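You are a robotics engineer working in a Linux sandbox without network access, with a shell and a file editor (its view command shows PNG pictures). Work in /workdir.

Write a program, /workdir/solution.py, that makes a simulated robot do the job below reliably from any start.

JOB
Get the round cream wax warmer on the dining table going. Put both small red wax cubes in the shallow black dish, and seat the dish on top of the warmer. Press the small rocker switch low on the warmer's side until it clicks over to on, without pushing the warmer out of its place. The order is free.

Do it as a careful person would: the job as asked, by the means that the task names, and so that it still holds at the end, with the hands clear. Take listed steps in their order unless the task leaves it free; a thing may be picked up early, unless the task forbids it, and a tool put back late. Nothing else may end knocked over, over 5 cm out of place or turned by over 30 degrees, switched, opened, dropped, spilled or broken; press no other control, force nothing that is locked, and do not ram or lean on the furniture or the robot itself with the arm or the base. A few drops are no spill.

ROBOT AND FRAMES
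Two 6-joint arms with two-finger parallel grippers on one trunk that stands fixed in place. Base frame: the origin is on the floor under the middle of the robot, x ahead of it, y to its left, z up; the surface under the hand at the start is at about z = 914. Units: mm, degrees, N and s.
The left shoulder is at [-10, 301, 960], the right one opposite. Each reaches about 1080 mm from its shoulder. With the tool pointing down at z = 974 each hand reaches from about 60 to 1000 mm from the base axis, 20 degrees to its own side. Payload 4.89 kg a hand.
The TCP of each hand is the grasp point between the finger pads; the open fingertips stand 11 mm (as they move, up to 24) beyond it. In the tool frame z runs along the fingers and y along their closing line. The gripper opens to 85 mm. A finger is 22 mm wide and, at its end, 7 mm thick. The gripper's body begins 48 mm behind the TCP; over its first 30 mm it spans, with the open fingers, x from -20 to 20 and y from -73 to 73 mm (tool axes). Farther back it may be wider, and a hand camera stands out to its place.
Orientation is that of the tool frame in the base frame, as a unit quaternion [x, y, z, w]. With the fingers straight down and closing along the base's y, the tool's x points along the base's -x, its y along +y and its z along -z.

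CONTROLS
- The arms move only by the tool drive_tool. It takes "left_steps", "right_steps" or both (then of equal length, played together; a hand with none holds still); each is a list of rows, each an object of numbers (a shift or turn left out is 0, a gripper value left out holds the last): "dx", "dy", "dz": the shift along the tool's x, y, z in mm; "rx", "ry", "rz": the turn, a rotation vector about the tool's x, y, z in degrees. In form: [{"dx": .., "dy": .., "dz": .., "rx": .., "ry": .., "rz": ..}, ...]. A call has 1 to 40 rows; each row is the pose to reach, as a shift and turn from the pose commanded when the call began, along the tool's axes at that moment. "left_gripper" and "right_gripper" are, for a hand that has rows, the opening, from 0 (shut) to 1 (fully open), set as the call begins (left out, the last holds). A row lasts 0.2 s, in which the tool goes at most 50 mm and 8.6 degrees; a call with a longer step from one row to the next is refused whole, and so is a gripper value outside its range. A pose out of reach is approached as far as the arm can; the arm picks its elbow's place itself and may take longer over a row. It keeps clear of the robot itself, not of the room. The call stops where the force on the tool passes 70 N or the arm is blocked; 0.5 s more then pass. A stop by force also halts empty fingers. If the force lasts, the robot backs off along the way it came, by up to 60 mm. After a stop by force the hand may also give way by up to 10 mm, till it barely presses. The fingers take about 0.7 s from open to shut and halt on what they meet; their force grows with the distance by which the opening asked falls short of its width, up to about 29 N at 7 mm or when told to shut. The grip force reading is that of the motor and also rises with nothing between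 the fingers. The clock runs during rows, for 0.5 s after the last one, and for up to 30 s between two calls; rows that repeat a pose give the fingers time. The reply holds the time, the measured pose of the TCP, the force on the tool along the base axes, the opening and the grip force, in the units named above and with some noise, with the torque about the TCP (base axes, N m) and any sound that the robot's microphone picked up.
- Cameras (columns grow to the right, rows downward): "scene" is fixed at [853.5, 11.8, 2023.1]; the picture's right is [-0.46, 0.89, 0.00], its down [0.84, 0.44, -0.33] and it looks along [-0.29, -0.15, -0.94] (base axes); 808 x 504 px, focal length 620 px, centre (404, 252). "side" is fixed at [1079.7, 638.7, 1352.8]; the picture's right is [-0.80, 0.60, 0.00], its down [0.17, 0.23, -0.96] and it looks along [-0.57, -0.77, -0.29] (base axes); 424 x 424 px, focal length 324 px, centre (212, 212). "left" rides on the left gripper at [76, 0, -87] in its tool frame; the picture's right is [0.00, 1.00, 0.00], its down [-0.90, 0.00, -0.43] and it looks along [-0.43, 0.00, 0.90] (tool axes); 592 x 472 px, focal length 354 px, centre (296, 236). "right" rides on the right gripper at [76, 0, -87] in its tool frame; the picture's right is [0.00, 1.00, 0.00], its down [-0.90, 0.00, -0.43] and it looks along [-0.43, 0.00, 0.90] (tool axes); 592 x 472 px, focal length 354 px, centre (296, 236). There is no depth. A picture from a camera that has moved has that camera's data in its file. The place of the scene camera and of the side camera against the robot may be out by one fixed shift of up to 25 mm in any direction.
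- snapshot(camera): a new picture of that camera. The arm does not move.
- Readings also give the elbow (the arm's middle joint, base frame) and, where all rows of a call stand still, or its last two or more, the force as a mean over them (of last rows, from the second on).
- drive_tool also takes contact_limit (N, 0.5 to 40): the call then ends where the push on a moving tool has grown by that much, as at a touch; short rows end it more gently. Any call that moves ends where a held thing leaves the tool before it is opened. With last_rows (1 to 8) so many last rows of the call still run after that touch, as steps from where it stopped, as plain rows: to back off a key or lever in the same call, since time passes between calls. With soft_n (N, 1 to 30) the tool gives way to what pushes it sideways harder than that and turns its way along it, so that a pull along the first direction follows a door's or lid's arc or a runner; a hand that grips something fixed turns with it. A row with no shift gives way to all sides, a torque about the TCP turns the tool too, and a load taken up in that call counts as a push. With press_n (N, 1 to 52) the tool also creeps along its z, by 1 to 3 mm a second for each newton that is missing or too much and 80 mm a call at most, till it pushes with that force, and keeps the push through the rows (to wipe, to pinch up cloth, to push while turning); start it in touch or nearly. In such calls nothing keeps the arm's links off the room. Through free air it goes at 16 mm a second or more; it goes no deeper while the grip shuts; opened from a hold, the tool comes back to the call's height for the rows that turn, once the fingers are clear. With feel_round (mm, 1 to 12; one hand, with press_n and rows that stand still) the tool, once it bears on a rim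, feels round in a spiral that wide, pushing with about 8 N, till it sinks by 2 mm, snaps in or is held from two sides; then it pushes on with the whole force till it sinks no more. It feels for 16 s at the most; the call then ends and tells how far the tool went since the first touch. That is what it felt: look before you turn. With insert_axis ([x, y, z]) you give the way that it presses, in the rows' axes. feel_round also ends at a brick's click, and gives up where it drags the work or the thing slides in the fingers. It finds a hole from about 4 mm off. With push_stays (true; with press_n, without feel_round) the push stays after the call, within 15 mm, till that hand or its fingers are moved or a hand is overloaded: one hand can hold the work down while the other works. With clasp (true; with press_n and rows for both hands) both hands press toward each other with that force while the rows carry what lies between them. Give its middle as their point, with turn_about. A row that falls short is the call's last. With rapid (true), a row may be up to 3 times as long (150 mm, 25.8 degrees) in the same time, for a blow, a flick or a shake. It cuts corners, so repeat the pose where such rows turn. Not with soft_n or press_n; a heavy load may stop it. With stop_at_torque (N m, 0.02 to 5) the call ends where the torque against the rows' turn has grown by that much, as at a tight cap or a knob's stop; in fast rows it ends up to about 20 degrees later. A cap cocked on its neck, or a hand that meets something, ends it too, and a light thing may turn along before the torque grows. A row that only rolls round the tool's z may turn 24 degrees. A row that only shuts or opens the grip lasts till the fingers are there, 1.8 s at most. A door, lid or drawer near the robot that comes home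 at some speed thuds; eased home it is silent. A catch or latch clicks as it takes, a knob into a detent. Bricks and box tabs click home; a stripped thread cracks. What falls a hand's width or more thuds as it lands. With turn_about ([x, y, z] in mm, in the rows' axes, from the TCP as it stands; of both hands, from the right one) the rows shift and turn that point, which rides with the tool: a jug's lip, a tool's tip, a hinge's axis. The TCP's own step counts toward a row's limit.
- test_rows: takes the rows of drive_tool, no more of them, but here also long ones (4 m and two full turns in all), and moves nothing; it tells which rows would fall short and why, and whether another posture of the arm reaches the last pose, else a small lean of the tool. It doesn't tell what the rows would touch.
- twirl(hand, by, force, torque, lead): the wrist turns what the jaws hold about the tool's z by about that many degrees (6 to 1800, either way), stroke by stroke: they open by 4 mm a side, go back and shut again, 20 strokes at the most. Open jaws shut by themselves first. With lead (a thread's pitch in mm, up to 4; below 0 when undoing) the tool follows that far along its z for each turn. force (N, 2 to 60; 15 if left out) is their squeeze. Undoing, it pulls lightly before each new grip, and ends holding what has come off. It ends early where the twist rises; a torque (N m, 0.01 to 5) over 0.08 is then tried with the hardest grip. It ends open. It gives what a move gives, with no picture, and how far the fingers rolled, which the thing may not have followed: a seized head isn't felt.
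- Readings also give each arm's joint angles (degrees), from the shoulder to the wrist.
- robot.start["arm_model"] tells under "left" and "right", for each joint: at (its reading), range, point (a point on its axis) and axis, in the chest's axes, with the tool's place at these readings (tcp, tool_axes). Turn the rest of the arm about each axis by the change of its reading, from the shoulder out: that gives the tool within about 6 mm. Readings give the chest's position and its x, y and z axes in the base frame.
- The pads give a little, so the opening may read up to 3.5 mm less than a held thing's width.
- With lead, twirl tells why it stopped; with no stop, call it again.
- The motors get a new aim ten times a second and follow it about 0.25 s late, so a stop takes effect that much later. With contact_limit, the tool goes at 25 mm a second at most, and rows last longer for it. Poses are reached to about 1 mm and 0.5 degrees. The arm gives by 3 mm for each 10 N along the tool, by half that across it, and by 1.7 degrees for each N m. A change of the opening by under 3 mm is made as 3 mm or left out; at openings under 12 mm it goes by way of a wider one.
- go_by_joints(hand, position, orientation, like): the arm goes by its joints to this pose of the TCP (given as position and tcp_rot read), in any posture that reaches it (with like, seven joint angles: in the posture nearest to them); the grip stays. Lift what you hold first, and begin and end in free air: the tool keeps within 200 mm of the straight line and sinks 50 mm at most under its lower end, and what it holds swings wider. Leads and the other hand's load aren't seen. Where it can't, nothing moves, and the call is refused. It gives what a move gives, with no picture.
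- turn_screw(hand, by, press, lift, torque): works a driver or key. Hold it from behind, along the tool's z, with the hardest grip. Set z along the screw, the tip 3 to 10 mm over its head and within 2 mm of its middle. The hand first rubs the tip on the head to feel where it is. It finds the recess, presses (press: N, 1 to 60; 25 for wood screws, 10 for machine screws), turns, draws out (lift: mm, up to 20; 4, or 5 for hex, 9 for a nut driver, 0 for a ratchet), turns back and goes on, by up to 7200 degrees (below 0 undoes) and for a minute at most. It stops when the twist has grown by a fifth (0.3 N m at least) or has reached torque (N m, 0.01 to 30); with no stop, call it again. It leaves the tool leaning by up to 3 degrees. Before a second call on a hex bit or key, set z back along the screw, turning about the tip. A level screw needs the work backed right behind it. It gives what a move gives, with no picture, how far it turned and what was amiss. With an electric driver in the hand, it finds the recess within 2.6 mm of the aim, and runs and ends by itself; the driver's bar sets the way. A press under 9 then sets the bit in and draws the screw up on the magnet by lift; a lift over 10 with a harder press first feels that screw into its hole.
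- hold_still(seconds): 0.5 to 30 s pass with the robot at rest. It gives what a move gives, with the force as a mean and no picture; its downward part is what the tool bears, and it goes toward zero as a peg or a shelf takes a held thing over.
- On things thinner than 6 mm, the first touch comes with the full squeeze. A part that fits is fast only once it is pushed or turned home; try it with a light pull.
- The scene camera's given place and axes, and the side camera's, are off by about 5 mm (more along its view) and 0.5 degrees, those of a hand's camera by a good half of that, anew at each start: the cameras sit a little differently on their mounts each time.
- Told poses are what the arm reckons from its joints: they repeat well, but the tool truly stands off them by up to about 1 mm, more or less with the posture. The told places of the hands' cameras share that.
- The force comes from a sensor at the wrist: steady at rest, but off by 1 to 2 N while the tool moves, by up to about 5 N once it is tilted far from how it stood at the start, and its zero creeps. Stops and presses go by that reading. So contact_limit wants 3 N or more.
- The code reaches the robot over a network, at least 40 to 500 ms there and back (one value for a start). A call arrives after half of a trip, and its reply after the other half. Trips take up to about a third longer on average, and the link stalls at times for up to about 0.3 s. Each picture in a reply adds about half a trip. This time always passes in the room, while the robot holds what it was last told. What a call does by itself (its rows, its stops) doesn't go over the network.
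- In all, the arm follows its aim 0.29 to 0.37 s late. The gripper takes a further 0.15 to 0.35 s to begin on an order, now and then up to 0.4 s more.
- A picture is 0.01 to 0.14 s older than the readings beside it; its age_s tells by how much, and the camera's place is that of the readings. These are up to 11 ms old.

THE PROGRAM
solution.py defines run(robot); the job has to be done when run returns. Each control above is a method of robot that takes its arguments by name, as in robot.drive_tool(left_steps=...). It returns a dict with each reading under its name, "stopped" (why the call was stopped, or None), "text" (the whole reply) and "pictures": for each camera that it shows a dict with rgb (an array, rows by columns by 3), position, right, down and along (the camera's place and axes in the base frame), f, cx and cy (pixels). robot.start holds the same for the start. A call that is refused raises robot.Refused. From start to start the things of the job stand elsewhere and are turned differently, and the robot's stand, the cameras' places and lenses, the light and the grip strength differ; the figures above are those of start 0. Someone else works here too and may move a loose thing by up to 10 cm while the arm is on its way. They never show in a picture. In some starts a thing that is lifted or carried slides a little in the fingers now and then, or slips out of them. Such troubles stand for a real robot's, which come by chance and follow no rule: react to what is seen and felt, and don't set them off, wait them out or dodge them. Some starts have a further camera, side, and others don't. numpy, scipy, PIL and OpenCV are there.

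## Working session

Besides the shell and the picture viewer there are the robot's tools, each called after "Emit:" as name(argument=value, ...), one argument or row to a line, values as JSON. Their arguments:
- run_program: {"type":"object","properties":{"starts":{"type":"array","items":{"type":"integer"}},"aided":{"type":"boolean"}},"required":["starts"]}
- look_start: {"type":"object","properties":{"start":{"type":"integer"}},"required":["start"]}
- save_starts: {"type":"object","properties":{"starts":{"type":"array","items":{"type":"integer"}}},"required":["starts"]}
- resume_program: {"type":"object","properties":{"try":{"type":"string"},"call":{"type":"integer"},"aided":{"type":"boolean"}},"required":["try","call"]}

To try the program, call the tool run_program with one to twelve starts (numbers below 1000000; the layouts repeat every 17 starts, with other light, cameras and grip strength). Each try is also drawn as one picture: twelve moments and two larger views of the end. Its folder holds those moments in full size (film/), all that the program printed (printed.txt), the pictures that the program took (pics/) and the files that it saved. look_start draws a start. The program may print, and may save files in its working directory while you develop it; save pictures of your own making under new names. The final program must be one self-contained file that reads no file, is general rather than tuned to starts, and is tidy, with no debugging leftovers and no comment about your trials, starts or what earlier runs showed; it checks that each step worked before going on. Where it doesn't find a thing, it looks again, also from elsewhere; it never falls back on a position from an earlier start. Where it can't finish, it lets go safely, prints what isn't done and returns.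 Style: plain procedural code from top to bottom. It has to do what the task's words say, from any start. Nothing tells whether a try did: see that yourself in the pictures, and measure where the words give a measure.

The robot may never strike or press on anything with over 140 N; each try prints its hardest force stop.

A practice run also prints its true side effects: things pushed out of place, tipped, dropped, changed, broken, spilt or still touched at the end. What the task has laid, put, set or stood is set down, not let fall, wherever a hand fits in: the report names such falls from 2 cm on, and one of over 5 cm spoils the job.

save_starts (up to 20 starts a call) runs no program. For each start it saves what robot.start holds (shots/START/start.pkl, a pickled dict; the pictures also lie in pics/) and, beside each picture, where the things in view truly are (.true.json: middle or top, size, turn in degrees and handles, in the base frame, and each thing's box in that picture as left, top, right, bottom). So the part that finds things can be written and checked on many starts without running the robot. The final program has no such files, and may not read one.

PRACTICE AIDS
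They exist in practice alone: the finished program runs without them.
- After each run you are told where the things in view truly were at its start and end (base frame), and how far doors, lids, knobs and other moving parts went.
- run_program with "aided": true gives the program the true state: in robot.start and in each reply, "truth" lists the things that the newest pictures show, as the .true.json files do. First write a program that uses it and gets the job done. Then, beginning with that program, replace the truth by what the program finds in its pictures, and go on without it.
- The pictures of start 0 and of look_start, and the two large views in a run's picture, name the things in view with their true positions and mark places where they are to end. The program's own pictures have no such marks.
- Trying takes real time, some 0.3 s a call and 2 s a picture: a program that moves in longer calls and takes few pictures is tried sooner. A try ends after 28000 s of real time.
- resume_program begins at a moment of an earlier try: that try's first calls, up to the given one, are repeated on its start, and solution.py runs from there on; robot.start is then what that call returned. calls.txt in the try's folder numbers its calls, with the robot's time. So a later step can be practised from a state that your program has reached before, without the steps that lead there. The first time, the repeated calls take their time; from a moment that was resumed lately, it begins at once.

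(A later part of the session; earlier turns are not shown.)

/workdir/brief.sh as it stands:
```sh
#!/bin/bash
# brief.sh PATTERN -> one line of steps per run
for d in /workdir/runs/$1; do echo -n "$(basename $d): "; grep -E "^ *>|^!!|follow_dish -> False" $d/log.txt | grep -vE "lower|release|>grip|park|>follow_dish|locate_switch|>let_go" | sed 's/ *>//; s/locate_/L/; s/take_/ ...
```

Emit:
run_program(
  starts=[29,30,31,32,33,34,35,36,37,38,39,40],
  aided=true,
)

```text
start 29: the program ran to its end; ended at 164 s after 89 calls; force stops 0; side effects: none; picture: runs/016_start29/film.png
truly, at the start (base frame, mm): wax cube middle [591.0, -30.0, 923.0], turned 63.0 degrees; wax dish middle [865.0, -273.0, 924.0], turned -153.0 degrees; wax cube middle [760.0, -177.0, 923.0], turned -77.0 degrees; wax warmer middle [950.0, -480.0, 1022.0], turned -170.0 degrees; wax warmer switch middle [889.0, -458.0, 1005.0], turned to -0.0 degrees (shut 0.0, open 40.0)
truly, at the end (base frame, mm): wax cube middle [949.0, -497.0, 1080.0], turned -96.0 degrees; wax dish middle [949.0, -481.0, 1077.0], turned 96.0 degrees; wax cube middle [952.0, -465.0, 1080.0], turned 174.0 degrees; wax warmer middle [950.0, -480.0, 1022.0], turned -170.0 degrees; wax warmer switch middle [889.0, -458.0, 1005.0], turned to -0.0 degrees (shut 0.0, open 40.0); pocket change tin lid middle [943.0, -475.0, 973.0], turned to -0.0 degrees (shut 0.0, open 108.0); wax warmer plug middle [870.0, -638.0, 1000.0], turned -180.0 degrees; pocket change tin middle [941.0, -475.0, 941.0], turned 90.0 degrees; wax warmer cord middle [937.0, -588.0, 960.0]
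truly, parts that move: wax warmer switch turns from 0 (shut) to 40 (open) degrees: -0 at the start, -0 to -0 on the way, -0 at the end; pocket change tin lid turns from 0 (shut) to 108 (open) degrees: -0 at the start, -0 to -0 on the way, -0 at the end
Setback: the cube slipped out of the fingers
Setback: the right arm has no clear way
Setback: the right arm has no clear way
Setback: the right arm has no clear way
Setback: the right arm has no clear way
Setback: the right arm has no clear way
Setback: the right arm has no clear way
Setback: the right arm has no clear way
Setback: the right arm has no clear way
Setback: the right arm has no clear way
Setback: the right arm has no clear way
Setback: the right arm has no clear way
Setback: the right arm has no clear way
Setback: the right arm has no clear way
Setback: the right arm has no clear way
Setback: the right arm has no clear way
Not done: putting both cubes in the dish and seating it on the warmer.
Not done: switching the warmer on.

start 30: the program ran to its end; ended at 150 s after 71 calls; force stops 0; side effects: none; picture: runs/016_start30/film.png
truly, at the start (base frame, mm): wax cube middle [640.0, 165.0, 923.0], turned -25.0 degrees; wax dish middle [765.0, -190.0, 924.0], turned -124.0 degrees; wax cube middle [763.0, 15.0, 923.0], turned 134.0 degrees; wax warmer middle [900.0, -430.0, 1022.0], turned -170.0 degrees; wax warmer switch middle [839.0, -408.0, 1005.0], turned to -0.0 degrees (shut 0.0, open 40.0)
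truly, at the end (base frame, mm): wax cube middle [897.0, -447.0, 1080.0], turned 171.0 degrees; wax dish middle [899.0, -430.0, 1077.0], turned 106.0 degrees; wax cube middle [902.0, -414.0, 1080.0], turned -9.0 degrees; wax warmer middle [900.0, -431.0, 1022.0], turned -170.0 degrees; wax warmer switch middle [839.0, -408.0, 1009.0], turned to 40.0 degrees (shut 0.0, open 40.0); pocket change tin lid middle [893.0, -425.0, 973.0], turned to -0.0 degrees (shut 0.0, open 108.0); pocket change tin middle [891.0, -425.0, 941.0], turned 90.0 degrees; wax warmer plug middle [820.0, -588.0, 1000.0], turned 180.0 degrees; wax warmer cord middle [887.0, -538.0, 960.0]; pillar candle middle [1100.0, -326.0, 959.0], turned 90.0 degrees
truly, parts that move: wax warmer switch turns from 0 (shut) to 40 (open) degrees: -0 at the start, -0 to 40 on the way, 40 at the end; pocket change tin lid turns from 0 (shut) to 108 (open) degrees: -0 at the start, -0 to -0 on the way, -0 at the end
Done: the dish sits on the warmer with both cubes in it, and the warmer is on.

start 31: the program ran to its end; ended at 191 s after 86 calls; force stops 0; side effects: none; picture: runs/016_start31/film.png
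truly, at the start (base frame, mm): wax cube middle [695.0, 16.0, 923.0], turned -9.0 degrees; wax dish middle [931.0, 67.0, 924.0], turned 163.0 degrees; wax cube middle [897.0, -154.0, 923.0], turned 142.0 degrees; wax warmer middle [950.0, -430.0, 1022.0], turned -170.0 degrees; wax warmer switch middle [889.0, -408.0, 1005.0], turned to -0.0 degrees (shut 0.0, open 40.0)
truly, at the end (base frame, mm): wax cube middle [956.0, -415.0, 1080.0], turned -126.0 degrees; wax dish middle [950.0, -430.0, 1077.0], turned 48.0 degrees; wax cube middle [942.0, -444.0, 1080.0], turned 53.0 degrees; wax warmer middle [951.0, -430.0, 1022.0], turned -170.0 degrees; wax warmer switch middle [889.0, -407.0, 1009.0], turned to 40.0 degrees (shut 0.0, open 40.0); pocket change tin lid middle [943.0, -425.0, 973.0], turned to -0.0 degrees (shut 0.0, open 108.0); pocket change tin middle [942.0, -425.0, 941.0], turned 90.0 degrees; wax warmer plug middle [870.0, -588.0, 1000.0], turned -180.0 degrees; wax warmer cord middle [937.0, -538.0, 960.0]
truly, parts that move: wax warmer switch turns from 0 (shut) to 40 (open) degrees: -0 at the start, -0 to 40 on the way, 40 at the end; pocket change tin lid turns from 0 (shut) to 108 (open) degrees: -0 at the start, -0 to -0 on the way, -0 at the end
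Done: the dish sits on the warmer with both cubes in it, and the warmer is on.

start 32: the program ran to its end; ended at 170 s after 73 calls; force stops 0; side effects: none; picture: runs/016_start32/film.png
truly, at the start (base frame, mm): wax cube middle [694.0, 274.0, 923.0], turned -130.0 degrees; wax dish middle [667.0, -96.0, 924.0], turned 164.0 degrees; wax cube middle [763.0, 123.0, 923.0], turned 70.0 degrees; wax warmer middle [900.0, -430.0, 1022.0], turned -170.0 degrees; wax warmer switch middle [839.0, -408.0, 1005.0], turned to -0.0 degrees (shut 0.0, open 40.0)
truly, at the end (base frame, mm): wax cube middle [893.0, -446.0, 1080.0], turned 160.0 degrees; wax dish middle [900.0, -430.0, 1077.0], turned 84.0 degrees; wax cube middle [904.0, -417.0, 1080.0], turned -20.0 degrees; wax warmer middle [901.0, -430.0, 1022.0], turned -170.0 degrees; wax warmer switch middle [839.0, -407.0, 1009.0], turned to 40.0 degrees (shut 0.0, open 40.0); pocket change tin lid middle [893.0, -425.0, 973.0], turned to -0.0 degrees (shut 0.0, open 108.0); pocket change tin middle [892.0, -425.0, 941.0], turned 90.0 degrees; wax warmer plug middle [820.0, -588.0, 1000.0], turned -180.0 degrees; wax warmer cord middle [887.0, -538.0, 960.0]
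truly, parts that move: wax warmer switch turns from 0 (shut) to 40 (open) degrees: -0 at the start, -0 to 40 on the way, 40 at the end; pocket change tin lid turns from 0 (shut) to 108 (open) degrees: -0 at the start, -0 to -0 on the way, -0 at the end
Done: the dish sits on the warmer with both cubes in it, and the warmer is on.

start 33: the program ran to its end; ended at 132 s after 70 calls; force stops 0; side effects: none; picture: runs/016_start33/film.png
truly, at the start (base frame, mm): wax cube middle [467.0, -50.0, 923.0], turned -97.0 degrees; wax dish middle [774.0, -276.0, 924.0], turned 112.0 degrees; wax cube middle [641.0, -272.0, 923.0], turned -128.0 degrees; wax warmer middle [900.0, -430.0, 1022.0], turned -170.0 degrees; wax warmer switch middle [839.0, -408.0, 1005.0], turned to -0.0 degrees (shut 0.0, open 40.0)
truly, at the end (base frame, mm): wax cube middle [911.0, -415.0, 1080.0], turned -37.0 degrees; wax dish middle [902.0, -427.0, 1077.0], turned 165.0 degrees; wax cube middle [894.0, -440.0, 1080.0], turned -37.0 degrees; wax warmer middle [901.0, -430.0, 1022.0], turned -171.0 degrees; wax warmer switch middle [840.0, -407.0, 1009.0], turned to 40.0 degrees (shut 0.0, open 40.0); pocket change tin lid middle [894.0, -425.0, 973.0], turned to -0.0 degrees (shut 0.0, open 108.0); pocket change tin middle [892.0, -425.0, 941.0], turned 90.0 degrees; wax warmer plug middle [820.0, -588.0, 1000.0], turned -180.0 degrees; wax warmer cord middle [887.0, -538.0, 960.0]; pillar candle middle [1100.0, -322.0, 959.0], turned 90.0 degrees
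truly, parts that move: wax warmer switch turns from 0 (shut) to 40 (open) degrees: -0 at the start, -0 to 40 on the way, 40 at the end; pocket change tin lid turns from 0 (shut) to 108 (open) degrees: -0 at the start, -0 to -0 on the way, -0 at the end
Done: the dish sits on the warmer with both cubes in it, and the warmer is on.

start 34: the program ran to its end; ended at 164 s after 75 calls; force stops 0; side effects: none; picture: runs/016_start34/film.png
truly, at the start (base frame, mm): wax cube middle [640.0, 131.0, 923.0], turned 80.0 degrees; wax dish middle [431.0, 189.0, 924.0], turned 132.0 degrees; wax cube middle [664.0, 54.0, 923.0], turned 126.0 degrees; wax warmer middle [850.0, -430.0, 1022.0], turned -170.0 degrees; wax warmer switch middle [789.0, -408.0, 1005.0], turned to -0.0 degrees (shut 0.0, open 40.0); wax warmer plug middle [770.0, -588.0, 1000.0], turned 180.0 degrees; pocket change tin lid middle [843.0, -425.0, 973.0], turned to -0.0 degrees (shut 0.0, open 108.0)
truly, at the end (base frame, mm): wax cube middle [861.0, -423.0, 1080.0], turned -50.0 degrees; wax dish middle [851.0, -433.0, 1077.0], turned 24.0 degrees; wax cube middle [840.0, -446.0, 1080.0], turned 42.0 degrees; wax warmer middle [850.0, -431.0, 1022.0], turned -170.0 degrees; wax warmer switch middle [789.0, -408.0, 1009.0], turned to 40.0 degrees (shut 0.0, open 40.0); pocket change tin lid middle [843.0, -425.0, 973.0], turned to -0.0 degrees (shut 0.0, open 108.0); pocket change tin middle [841.0, -425.0, 941.0], turned 90.0 degrees; wax warmer plug middle [770.0, -588.0, 1000.0], turned 180.0 degrees; wax warmer cord middle [837.0, -538.0, 960.0]
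truly, parts that move: wax warmer switch turns from 0 (shut) to 40 (open) degrees: -0 at the start, -0 to 40 on the way, 40 at the end; pocket change tin lid turns from 0 (shut) to 108 (open) degrees: -0 at the start, -0 to -0 on the way, -0 at the end
Done: the dish sits on the warmer with both cubes in it, and the warmer is on.

start 35: the program ran to its end; ended at 144 s after 74 calls; force stops 0; side effects: none; picture: runs/016_start35/film.png
truly, at the start (base frame, mm): wax cube middle [507.0, 155.0, 923.0], turned -41.0 degrees; wax dish middle [716.0, -201.0, 924.0], turned -143.0 degrees; wax cube middle [635.0, -92.0, 923.0], turned 137.0 degrees; wax warmer middle [900.0, -480.0, 1022.0], turned -170.0 degrees; wax warmer switch middle [839.0, -458.0, 1005.0], turned to -0.0 degrees (shut 0.0, open 40.0)
truly, at the end (base frame, mm): wax cube middle [897.0, -501.0, 1080.0], turned 155.0 degrees; wax dish middle [899.0, -483.0, 1077.0], turned 69.0 degrees; wax cube middle [910.0, -472.0, 1080.0], turned -30.0 degrees; wax warmer middle [900.0, -481.0, 1022.0], turned -171.0 degrees; wax warmer switch middle [839.0, -457.0, 1009.0], turned to 40.0 degrees (shut 0.0, open 40.0); pocket change tin lid middle [893.0, -475.0, 973.0], turned to -0.0 degrees (shut 0.0, open 108.0); pocket change tin middle [891.0, -475.0, 941.0], turned 90.0 degrees; wax warmer plug middle [820.0, -638.0, 1000.0], turned 180.0 degrees; wax warmer cord middle [886.0, -589.0, 960.0]; pillar candle middle [1055.0, -200.0, 959.0], turned 90.0 degrees
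truly, parts that move: wax warmer switch turns from 0 (shut) to 40 (open) degrees: -0 at the start, -0 to 40 on the way, 40 at the end; pocket change tin lid turns from 0 (shut) to 108 (open) degrees: -0 at the start, -0 to -0 on the way, -0 at the end
Done: the dish sits on the warmer with both cubes in it, and the warmer is on.

start 36: the program ran to its end; ended at 148 s after 74 calls; force stops 0; side effects: none; picture: runs/016_start36/film.png
truly, at the start (base frame, mm): wax cube middle [821.0, 150.0, 923.0], turned -89.0 degrees; wax dish middle [677.0, -116.0, 924.0], turned 91.0 degrees; wax cube middle [762.0, -42.0, 923.0], turned -69.0 degrees; wax warmer middle [950.0, -480.0, 1022.0], turned -170.0 degrees; wax warmer switch middle [889.0, -458.0, 1005.0], turned to -0.0 degrees (shut 0.0, open 40.0)
truly, at the end (base frame, mm): wax cube middle [947.0, -496.0, 1080.0], turned 163.0 degrees; wax dish middle [950.0, -480.0, 1077.0], turned -48.0 degrees; wax cube middle [956.0, -467.0, 1080.0], turned 163.0 degrees; wax warmer middle [950.0, -480.0, 1022.0], turned -170.0 degrees; wax warmer switch middle [889.0, -458.0, 1005.0], turned to -0.0 degrees (shut 0.0, open 40.0); pocket change tin lid middle [943.0, -475.0, 973.0], turned to -0.0 degrees (shut 0.0, open 108.0); wax warmer plug middle [870.0, -638.0, 1000.0], turned 180.0 degrees; pocket change tin middle [941.0, -475.0, 941.0], turned 90.0 degrees; wax warmer cord middle [937.0, -588.0, 960.0]
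truly, parts that move: wax warmer switch turns from 0 (shut) to 40 (open) degrees: -0 at the start, -0 to -0 on the way, -0 at the end; pocket change tin lid turns from 0 (shut) to 108 (open) degrees: -0 at the start, -0 to -0 on the way, -0 at the end
Setback: the right arm has no clear way
Setback: the right arm has no clear way
Setback: the right arm has no clear way
Setback: the right arm has no clear way
Setback: the right arm has no clear way
Setback: the right arm has no clear way
Setback: the right arm has no clear way
Setback: the right arm has no clear way
Setback: the right arm has no clear way
Setback: the right arm has no clear way
Setback: the right arm has no clear way
Setback: the right arm has no clear way
Setback: the right arm has no clear way
Setback: the right arm has no clear way
Setback: the right arm has no clear way
Setback: the right arm has no clear way
Not done: putting both cubes in the dish and seating it on the warmer.
Not done: switching the warmer on.

start 37: the program ran to its end; ended at 156 s after 73 calls; force stops 0; side effects: none; picture: runs/016_start37/film.png
truly, at the start (base frame, mm): wax cube middle [600.0, -112.0, 923.0], turned -10.0 degrees; wax dish middle [435.0, -33.0, 924.0], turned 154.0 degrees; wax cube middle [713.0, -324.0, 923.0], turned -14.0 degrees; wax warmer middle [850.0, -430.0, 1022.0], turned -170.0 degrees; wax warmer switch middle [789.0, -408.0, 1005.0], turned to -0.0 degrees (shut 0.0, open 40.0); wax warmer plug middle [770.0, -588.0, 1000.0], turned -180.0 degrees
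truly, at the end (base frame, mm): wax cube middle [859.0, -419.0, 1080.0], turned -120.0 degrees; wax dish middle [850.0, -431.0, 1077.0], turned -12.0 degrees; wax cube middle [842.0, -447.0, 1080.0], turned -121.0 degrees; wax warmer middle [851.0, -430.0, 1022.0], turned -170.0 degrees; wax warmer switch middle [789.0, -408.0, 1009.0], turned to 40.0 degrees (shut 0.0, open 40.0); pocket change tin lid middle [843.0, -425.0, 973.0], turned to -0.0 degrees (shut 0.0, open 108.0); pocket change tin middle [842.0, -425.0, 941.0], turned 90.0 degrees; wax warmer plug middle [770.0, -588.0, 1000.0], turned -180.0 degrees; wax warmer cord middle [837.0, -538.0, 960.0]; pillar candle middle [1050.0, -343.0, 959.0], turned 90.0 degrees
truly, parts that move: wax warmer switch turns from 0 (shut) to 40 (open) degrees: -0 at the start, -0 to 40 on the way, 40 at the end; pocket change tin lid turns from 0 (shut) to 108 (open) degrees: -0 at the start, -0 to -0 on the way, -0 at the end
Done: the dish sits on the warmer with both cubes in it, and the warmer is on.

start 38: the program ran to its end; ended at 186 s after 89 calls; force stops 0; side effects: none; picture: runs/016_start38/film.png
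truly, at the start (base frame, mm): wax cube middle [812.0, 272.0, 923.0], turned -153.0 degrees; wax dish middle [785.0, 157.0, 924.0], turned -103.0 degrees; wax cube middle [626.0, -11.0, 923.0], turned -145.0 degrees; wax warmer middle [900.0, -430.0, 1022.0], turned -170.0 degrees; wax warmer switch middle [839.0, -408.0, 1005.0], turned to -0.0 degrees (shut 0.0, open 40.0)
truly, at the end (base frame, mm): wax cube middle [906.0, -420.0, 1080.0], turned 56.0 degrees; wax dish middle [900.0, -433.0, 1077.0], turned 169.0 degrees; wax cube middle [889.0, -446.0, 1080.0], turned 146.0 degrees; wax warmer middle [900.0, -430.0, 1022.0], turned -170.0 degrees; wax warmer switch middle [839.0, -409.0, 1009.0], turned to 39.9 degrees (shut 0.0, open 40.0); pocket change tin lid middle [893.0, -425.0, 973.0], turned to -0.0 degrees (shut 0.0, open 108.0); pocket change tin middle [892.0, -425.0, 941.0], turned 90.0 degrees; wax warmer plug middle [820.0, -588.0, 1000.0], turned 180.0 degrees; wax warmer cord middle [887.0, -538.0, 960.0]
truly, parts that move: wax warmer switch turns from 0 (shut) to 40 (open) degrees: -0 at the start, -0 to 40 on the way, 39.9 at the end; pocket change tin lid turns from 0 (shut) to 108 (open) degrees: -0 at the start, -0 to -0 on the way, -0 at the end
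Done: the dish sits on the warmer with both cubes in it, and the warmer is on.

start 39: the program ran to its end; ended at 211 s after 88 calls; force stops 0; side effects: none; picture: runs/016_start39/film.png
truly, at the start (base frame, mm): wax cube middle [740.0, -89.0, 923.0], turned -169.0 degrees; wax dish middle [691.0, 24.0, 924.0], turned 85.0 degrees; wax cube middle [980.0, 121.0, 923.0], turned 148.0 degrees; wax warmer middle [950.0, -430.0, 1022.0], turned -170.0 degrees; wax warmer switch middle [889.0, -408.0, 1005.0], turned to -0.0 degrees (shut 0.0, open 40.0)
truly, at the end (base frame, mm): wax cube middle [957.0, -413.0, 1080.0], turned 81.0 degrees; wax dish middle [952.0, -428.0, 1077.0], turned -44.0 degrees; wax cube middle [946.0, -444.0, 1080.0], turned 65.0 degrees; wax warmer middle [951.0, -430.0, 1022.0], turned -171.0 degrees; wax warmer switch middle [890.0, -407.0, 1009.0], turned to 39.9 degrees (shut 0.0, open 40.0); pocket change tin lid middle [943.0, -425.0, 973.0], turned to -0.0 degrees (shut 0.0, open 108.0); pocket change tin middle [942.0, -425.0, 941.0], turned 90.0 degrees; wax warmer plug middle [870.0, -588.0, 1000.0], turned -180.0 degrees; wax warmer cord middle [937.0, -538.0, 960.0]
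truly, parts that move: wax warmer switch turns from 0 (shut) to 40 (open) degrees: -0 at the start, -0 to 39.9 on the way, 39.9 at the end; pocket change tin lid turns from 0 (shut) to 108 (open) degrees: -0 at the start, -0 to -0 on the way, -0 at the end
Done: the dish sits on the warmer with both cubes in it, and the warmer is on.

start 40: the program ran to its end; ended at 146 s after 71 calls; force stops 0; side effects: none; picture: runs/016_start40/film.png
truly, at the start (base frame, mm): wax cube middle [640.0, -99.0, 923.0], turned 152.0 degrees; wax dish middle [703.0, -200.0, 924.0], turned 113.0 degrees; wax cube middle [752.0, 142.0, 923.0], turned 25.0 degrees; wax warmer middle [900.0, -480.0, 1022.0], turned -170.0 degrees; wax warmer switch middle [839.0, -458.0, 1005.0], turned to -0.0 degrees (shut 0.0, open 40.0); wax warmer plug middle [820.0, -638.0, 1000.0], turned 180.0 degrees; pocket change tin lid middle [893.0, -475.0, 973.0], turned to -0.0 degrees (shut 0.0, open 108.0); pocket change tin middle [891.0, -475.0, 941.0], turned 90.0 degrees
truly, at the end (base frame, mm): wax cube middle [907.0, -463.0, 1080.0], turned 66.0 degrees; wax dish middle [899.0, -477.0, 1077.0], turned -16.0 degrees; wax cube middle [892.0, -492.0, 1080.0], turned -113.0 degrees; wax warmer middle [900.0, -480.0, 1022.0], turned -171.0 degrees; wax warmer switch middle [839.0, -457.0, 1009.0], turned to 40.0 degrees (shut 0.0, open 40.0); pocket change tin lid middle [893.0, -475.0, 973.0], turned to -0.0 degrees (shut 0.0, open 108.0); pocket change tin middle [891.0, -475.0, 941.0], turned 90.0 degrees; wax warmer plug middle [820.0, -638.0, 1000.0], turned 180.0 degrees; wax warmer cord middle [887.0, -588.0, 960.0]
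truly, parts that move: wax warmer switch turns from 0 (shut) to 40 (open) degrees: -0 at the start, -0 to 40 on the way, 40 at the end; pocket change tin lid turns from 0 (shut) to 108 (open) degrees: -0 at the start, -0 to -0 on the way, -0 at the end
Done: the dish sits on the warmer with both cubes in it, and the warmer is on.
```

```bash
cd /workdir && ./brief.sh '016*' | cut -c1-330; for s in 29 36; do echo == $s; sed -n '/>seat_dish/,$p' runs/016_start$s/log.txt | cut -c1-200 | head -42; done; grep -B14 -A5 slipped runs/016_start29/log.txt | cut -c1-200
```

```text
016_start29: Lwarmer Ldish Lcube Tcube put Ldish Lcube Tcube put !! Setback: the cube slipped out of the fingers Lwarmer Ldish Lcube Tcube put Ldish Tdish seat_dish Ldish !! Setback: the right arm has no clear way Ldish !! Setback: the right arm has no clear way Ldish !! Setback: the right arm has no clear way Ldish !! Setback: 
016_start30: Lwarmer Ldish Lcube Tcube put Ldish Lcube Tcube put Ldish Tdish seat_dish Ldish switch_on DONE 
016_start31: Lwarmer Ldish Tdish set_aside Ldish Lcube Tcube put Ldish Lcube Tcube put Ldish Tdish seat_dish Ldish switch_on DONE 
016_start32: Lwarmer Ldish Lcube Tcube put Ldish Lcube Tcube put Ldish Tdish seat_dish Ldish switch_on DONE 
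016_start33: Lwarmer Ldish Lcube Tcube put Ldish Lcube Tcube put Ldish Tdish seat_dish Ldish switch_on DONE 
016_start34: Lwarmer Ldish Lcube Tcube put Ldish Lcube Tcube put Ldish Tdish seat_dish Ldish switch_on DONE 
016_start35: Lwarmer Ldish Lcube Tcube put Ldish Lcube Tcube put Ldish Tdish seat_dish Ldish switch_on DONE 
016_start36: Lwarmer Ldish Lcube Tcube put Ldish Lcube Tcube put Ldish Tdish seat_dish Ldish !! Setback: the right arm has no clear way Ldish !! Setback: the right arm has no clear way Ldish !! Setback: the right arm has no clear way Ldish !! Setback: the right arm has no clear way Ldish !! Setback: the right arm has no clear wa
016_start37: Lwarmer Ldish Lcube Tcube put Ldish Lcube Tcube put Ldish Tdish seat_dish Ldish switch_on DONE 
016_start38: Lwarmer Ldish Tdish    follow_dish - False (0.12s) set_aside Ldish Lcube Tcube put Ldish Lcube Tcube put Ldish Tdish seat_dish Ldish switch_on DONE 
016_start39: Lwarmer Ldish Lcube Tcube put Ldish Lcube Tcube set_aside Ldish Lcube Tcube put Ldish Tdish seat_dish Ldish switch_on DONE 
016_start40: Lwarmer Ldish Lcube Tcube put Ldish Lcube Tcube put Ldish Tdish seat_dish Ldish switch_on DONE 
== 29
>seat_dish
   cheapest -> [right, [ 909.2 -456.9 1097.4  240.     0.    12.8]] (0.00s)
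  >lower
    #67 t=126.2 R n=10 at [ 856.2 -317.8 1123.4] F [-0.2 -0.5 -1.2] op 2.8   
       truth: cube [880, -267, 1104] z[1095, 1114] y14; dish [865, -273, 1101] z[1088, 1115] y-154; cube [849, -275, 1104] z[1094, 1114] y-76
    #68 t=132.9 R n=30 at [ 909.2 -456.3 1124.4] F [-0.3 -0.2 -0.6] op 2.8   
       truth: cube [949, -496, 1097] z[1088, 1106] y-96; dish [949, -480, 1095] z[1083, 1106] y96; cube [952, -464, 1098] z[1088, 1107] y174
    #69 t=134.2 R n=3 at [ 909.3 -457.6 1122.8] F [ 0.2  0.2 -0.9] op 2.8   
       truth: cube [949, -498, 1096] z[1086, 1105] y-96; dish [949, -482, 1093] z[1082, 1105] y96; cube [952, -466, 1096] z[1087, 1106] y174
    #70 t=137.6 R n=22 at [ 909.  -456.5 1106.8] F [ 0.7 -0.4  0.4] op 2.8 c stopped in row 14 (right hand): the force on the tool changed by as much as was asked; the 
       truth: cube [949, -497, 1081] z[1071, 1090] y-96; dish [949, -481, 1078] z[1066, 1090] y96; cube [952, -465, 1081] z[1072, 1090] y174
    #71 t=138.9 R n=11 at [ 908.8 -456.4 1106.5] F [0.3 0.1 0.7] op 2.8 c stopped in row 3 (right hand): the force on the tool changed by as much as was asked; the  
       truth: cube [949, -497, 1081] z[1072, 1091] y-96; cube [952, -465, 1081] z[1072, 1091] y174
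   lower -> 9.13 (0.07s)
  #72 PIC 22 right
  >release
    #73 t=140.6 R n=2 at [ 908.8 -456.4 1106.6] F [ 0.6 -0.2 -0.2] op 18.0   
       truth: cube [949, -497, 1080] z[1071, 1089] y-96; dish [949, -481, 1077] z[1067, 1087] y96; cube [952, -465, 1080] z[1071, 1089] y174
    #74 t=142.1 R n=4 at [ 900.5 -451.9 1150.1] F [ 0.2  0.  -0.3] op 18.0   
>locate_dish
   cheapest -> [right, [ 919.3 -460.  1182.8  -33.8   24.     0. ]] (0.00s)
!! Setback: the right arm has no clear way
>let_go
  #75 t=144.2 R n=6 at [ 894.6 -448.7 1179.1] F [-0.2 -0.2  0.1] op 18.0 c  
>locate_dish
   cheapest -> [right, [ 919.3 -460.  1182.8  -33.8   24.     0. ]] (0.00s)
!! Setback: the right arm has no clear way
>let_go
  #76 t=146.3 R n=6 at [ 888.8 -445.4 1208.1] F [ 0.  -0.1 -0.4] op 18.0 c  
>locate_dish
   cheapest -> [right, [ 919.3 -460.  1182.8  -33.8   24.     0. ]] (0.00s)
!! Setback: the right arm has no clear way
>let_go
  #77 t=147.8 R n=6 at [ 884.7 -444.1 1217.4] F [ 0.6 -0.3 -0.4] op 18.0 c  
>locate_dish
   cheapest -> [right, [ 919.3 -460.  1182.8  -33.8   24.     0. ]] (0.00s)
!! Setback: the right arm has no clear way
>let_go
  #78 t=149.2 R n=6 at [ 881.3 -443.  1225.4] F [ 0.9 -0.4 -0.4] op 18.0 c  
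>locate_dish
   cheapest -> [right, [ 919.3 -460.  1182.8  -33.8   24.     0. ]] (0.00s)
!! Setback: the right arm has no clear way
== 36
>seat_dish
   cheapest -> [right, [ 910.4 -457.1 1096.   240.     0.1   13.3]] (0.00s)
  #51 t=108.7 R n=37 at [ 755.  -377.6  976.3] F [ 0.4 -0.2 -2. ] op 2.9   
     truth: cube [792, -416, 962] z[952, 972] y163; dish [795, -400, 959] z[945, 972] y-48; cube [801, -387, 962] z[952, 971] y163
  >lower
    #52 t=111.4 R n=10 at [ 754.5 -377.3 1121.6] F [ 0.4 -0.2 -2.3] op 2.9   
       truth: cube [791, -416, 1107] z[1098, 1117] y163; dish [794, -400, 1104] z[1091, 1118] y-48; cube [800, -387, 1107] z[1097, 1117] y163
    #53 t=114.6 R n=12 at [ 910.4 -457.7 1121.8] F [ 0.1  0.4 -1.8] op 2.9   
       truth: cube [947, -496, 1108] z[1098, 1118] y163; dish [950, -480, 1105] z[1091, 1118] y-48; cube [956, -467, 1107] z[1098, 1117] y163
    #54 t=115.9 R n=3 at [ 910.3 -457.2 1122.5] F [-0.1  0.2 -2. ] op 2.9   
       truth: cube [947, -496, 1109] z[1099, 1118] y163; dish [950, -480, 1105] z[1092, 1119] y-48; cube [956, -467, 1108] z[1098, 1118] y162
    #55 t=120.7 R n=23 at [ 910.4 -457.5 1096.3] F [ 0.  -0.2  0. ] op 2.9 c stopped in row 21 (right hand): the force on the tool changed by as much as was asked; the 
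       truth: cube [947, -496, 1082] z[1073, 1092] y163; dish [950, -480, 1079] z[1065, 1093] y-48; cube [956, -467, 1082] z[1072, 1092] y162
   lower -> 0.31 (0.06s)
  #56 PIC 16 right
  >release
    #57 t=122.6 R n=2 at [ 910.4 -457.5 1096.4] F [-0.2  0.2 -0.8] op 18.0   
       truth: cube [947, -496, 1080] z[1071, 1089] y163; dish [950, -480, 1077] z[1067, 1087] y-48; cube [956, -467, 1080] z[1071, 1089] y163
    #58 t=124.2 R n=4 at [ 901.8 -451.7 1139.8] F [ 0.2 -0.3 -1.1] op 18.0   
>locate_dish
   cheapest -> [right, [ 920.  -460.6 1181.7  -33.9   24.     0. ]] (0.00s)
!! Setback: the right arm has no clear way
>let_go
  #59 t=126.3 R n=6 at [ 895.7 -448.2 1169.1] F [ 0.2  0.1 -1.5] op 18.0 c  
>locate_dish
   cheapest -> [right, [ 920.  -460.6 1181.7  -33.9   24.     0. ]] (0.00s)
!! Setback: the right arm has no clear way
>let_go
  #60 t=128.4 R n=6 at [ 889.6 -445.1 1198.1] F [ 0.3  0.  -1.4] op 18.0 c  
>locate_dish
   cheapest -> [right, [ 920.  -460.6 1181.7  -33.9   24.     0. ]] (0.00s)
!! Setback: the right arm has no clear way
>let_go
  #61 t=130.6 R n=6 at [ 883.  -442.3 1221.3] F [ 0.3 -0.2 -1.4] op 18.0 c  
>locate_dish
   cheapest -> [right, [ 920.  -460.6 1181.7  -33.9   24.     0. ]] (0.00s)
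!! Setback: the right arm has no clear way
>let_go
  #62 t=132.1 R n=6 at [ 879.2 -440.2 1230.2] F [ 0.3  0.1 -1.3] op 18.0 c  
>locate_dish
   cheapest -> [right, [ 920.  -460.6 1181.7  -33.9   24.     0. ]] (0.00s)
!! Setback: the right arm has no clear way
  #29 PIC 10 right
   find_cubes -> [<place=[591.  -30.4 914. ] yaw=63.00 score=0.92>] (0.16s)
  #30 t=54.4 R n=3 at [591.6 -30.8 965. ] F [ 0.2 -0.1  0.3] op 46.4   
  #31 t=56.8 R n=8 at [590.8 -30.3 941. ] F [-0.1  0.   0. ] op 46.4 c  
  #32 PIC 11 right
   find_cubes -> [<place=[591.2 -30.2 914. ] yaw=62.00 score=0.91>] (0.12s)
  >grip
    #33 t=59.3 R n=2 at [590.8 -30.3 941. ] F [-0.2  0.1  0.2] op 24.0   
    #34 t=60.8 R n=4 at [591.3 -29.9 972.9] F [-0.4  0.1  0. ] op 24.0   
       truth: cube [591, -29, 953] z[944, 962] y63
>put_in_dish
   cheapest -> [right, [ 878.6 -268.4  945.    15.    -0.1    0.1]] (0.00s)
  #35 t=64.2 R n=24 at [ 761.7 -153.4  981.2] F [ 0.1 -0.2 -0.3] op 0.0  stopped in row 13 (right hand): the held thing left the tool; the commanded pose is now th 
     truth: cube [710, -116, 923] z[914, 932] y45
!! Setback: the cube slipped out of the fingers
>let_go
  #36 t=66.1 R n=5 at [ 761.4 -153.7 1011.7] F [-0.2  0.  -0.4] op 0.0 c  
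>locate_warmer
  >park
    #37 t=70.9 R n=20 at [ 369.9 -398.  1254. ] F [ 0.7 -0.1 -0.1] op 85.2   
```

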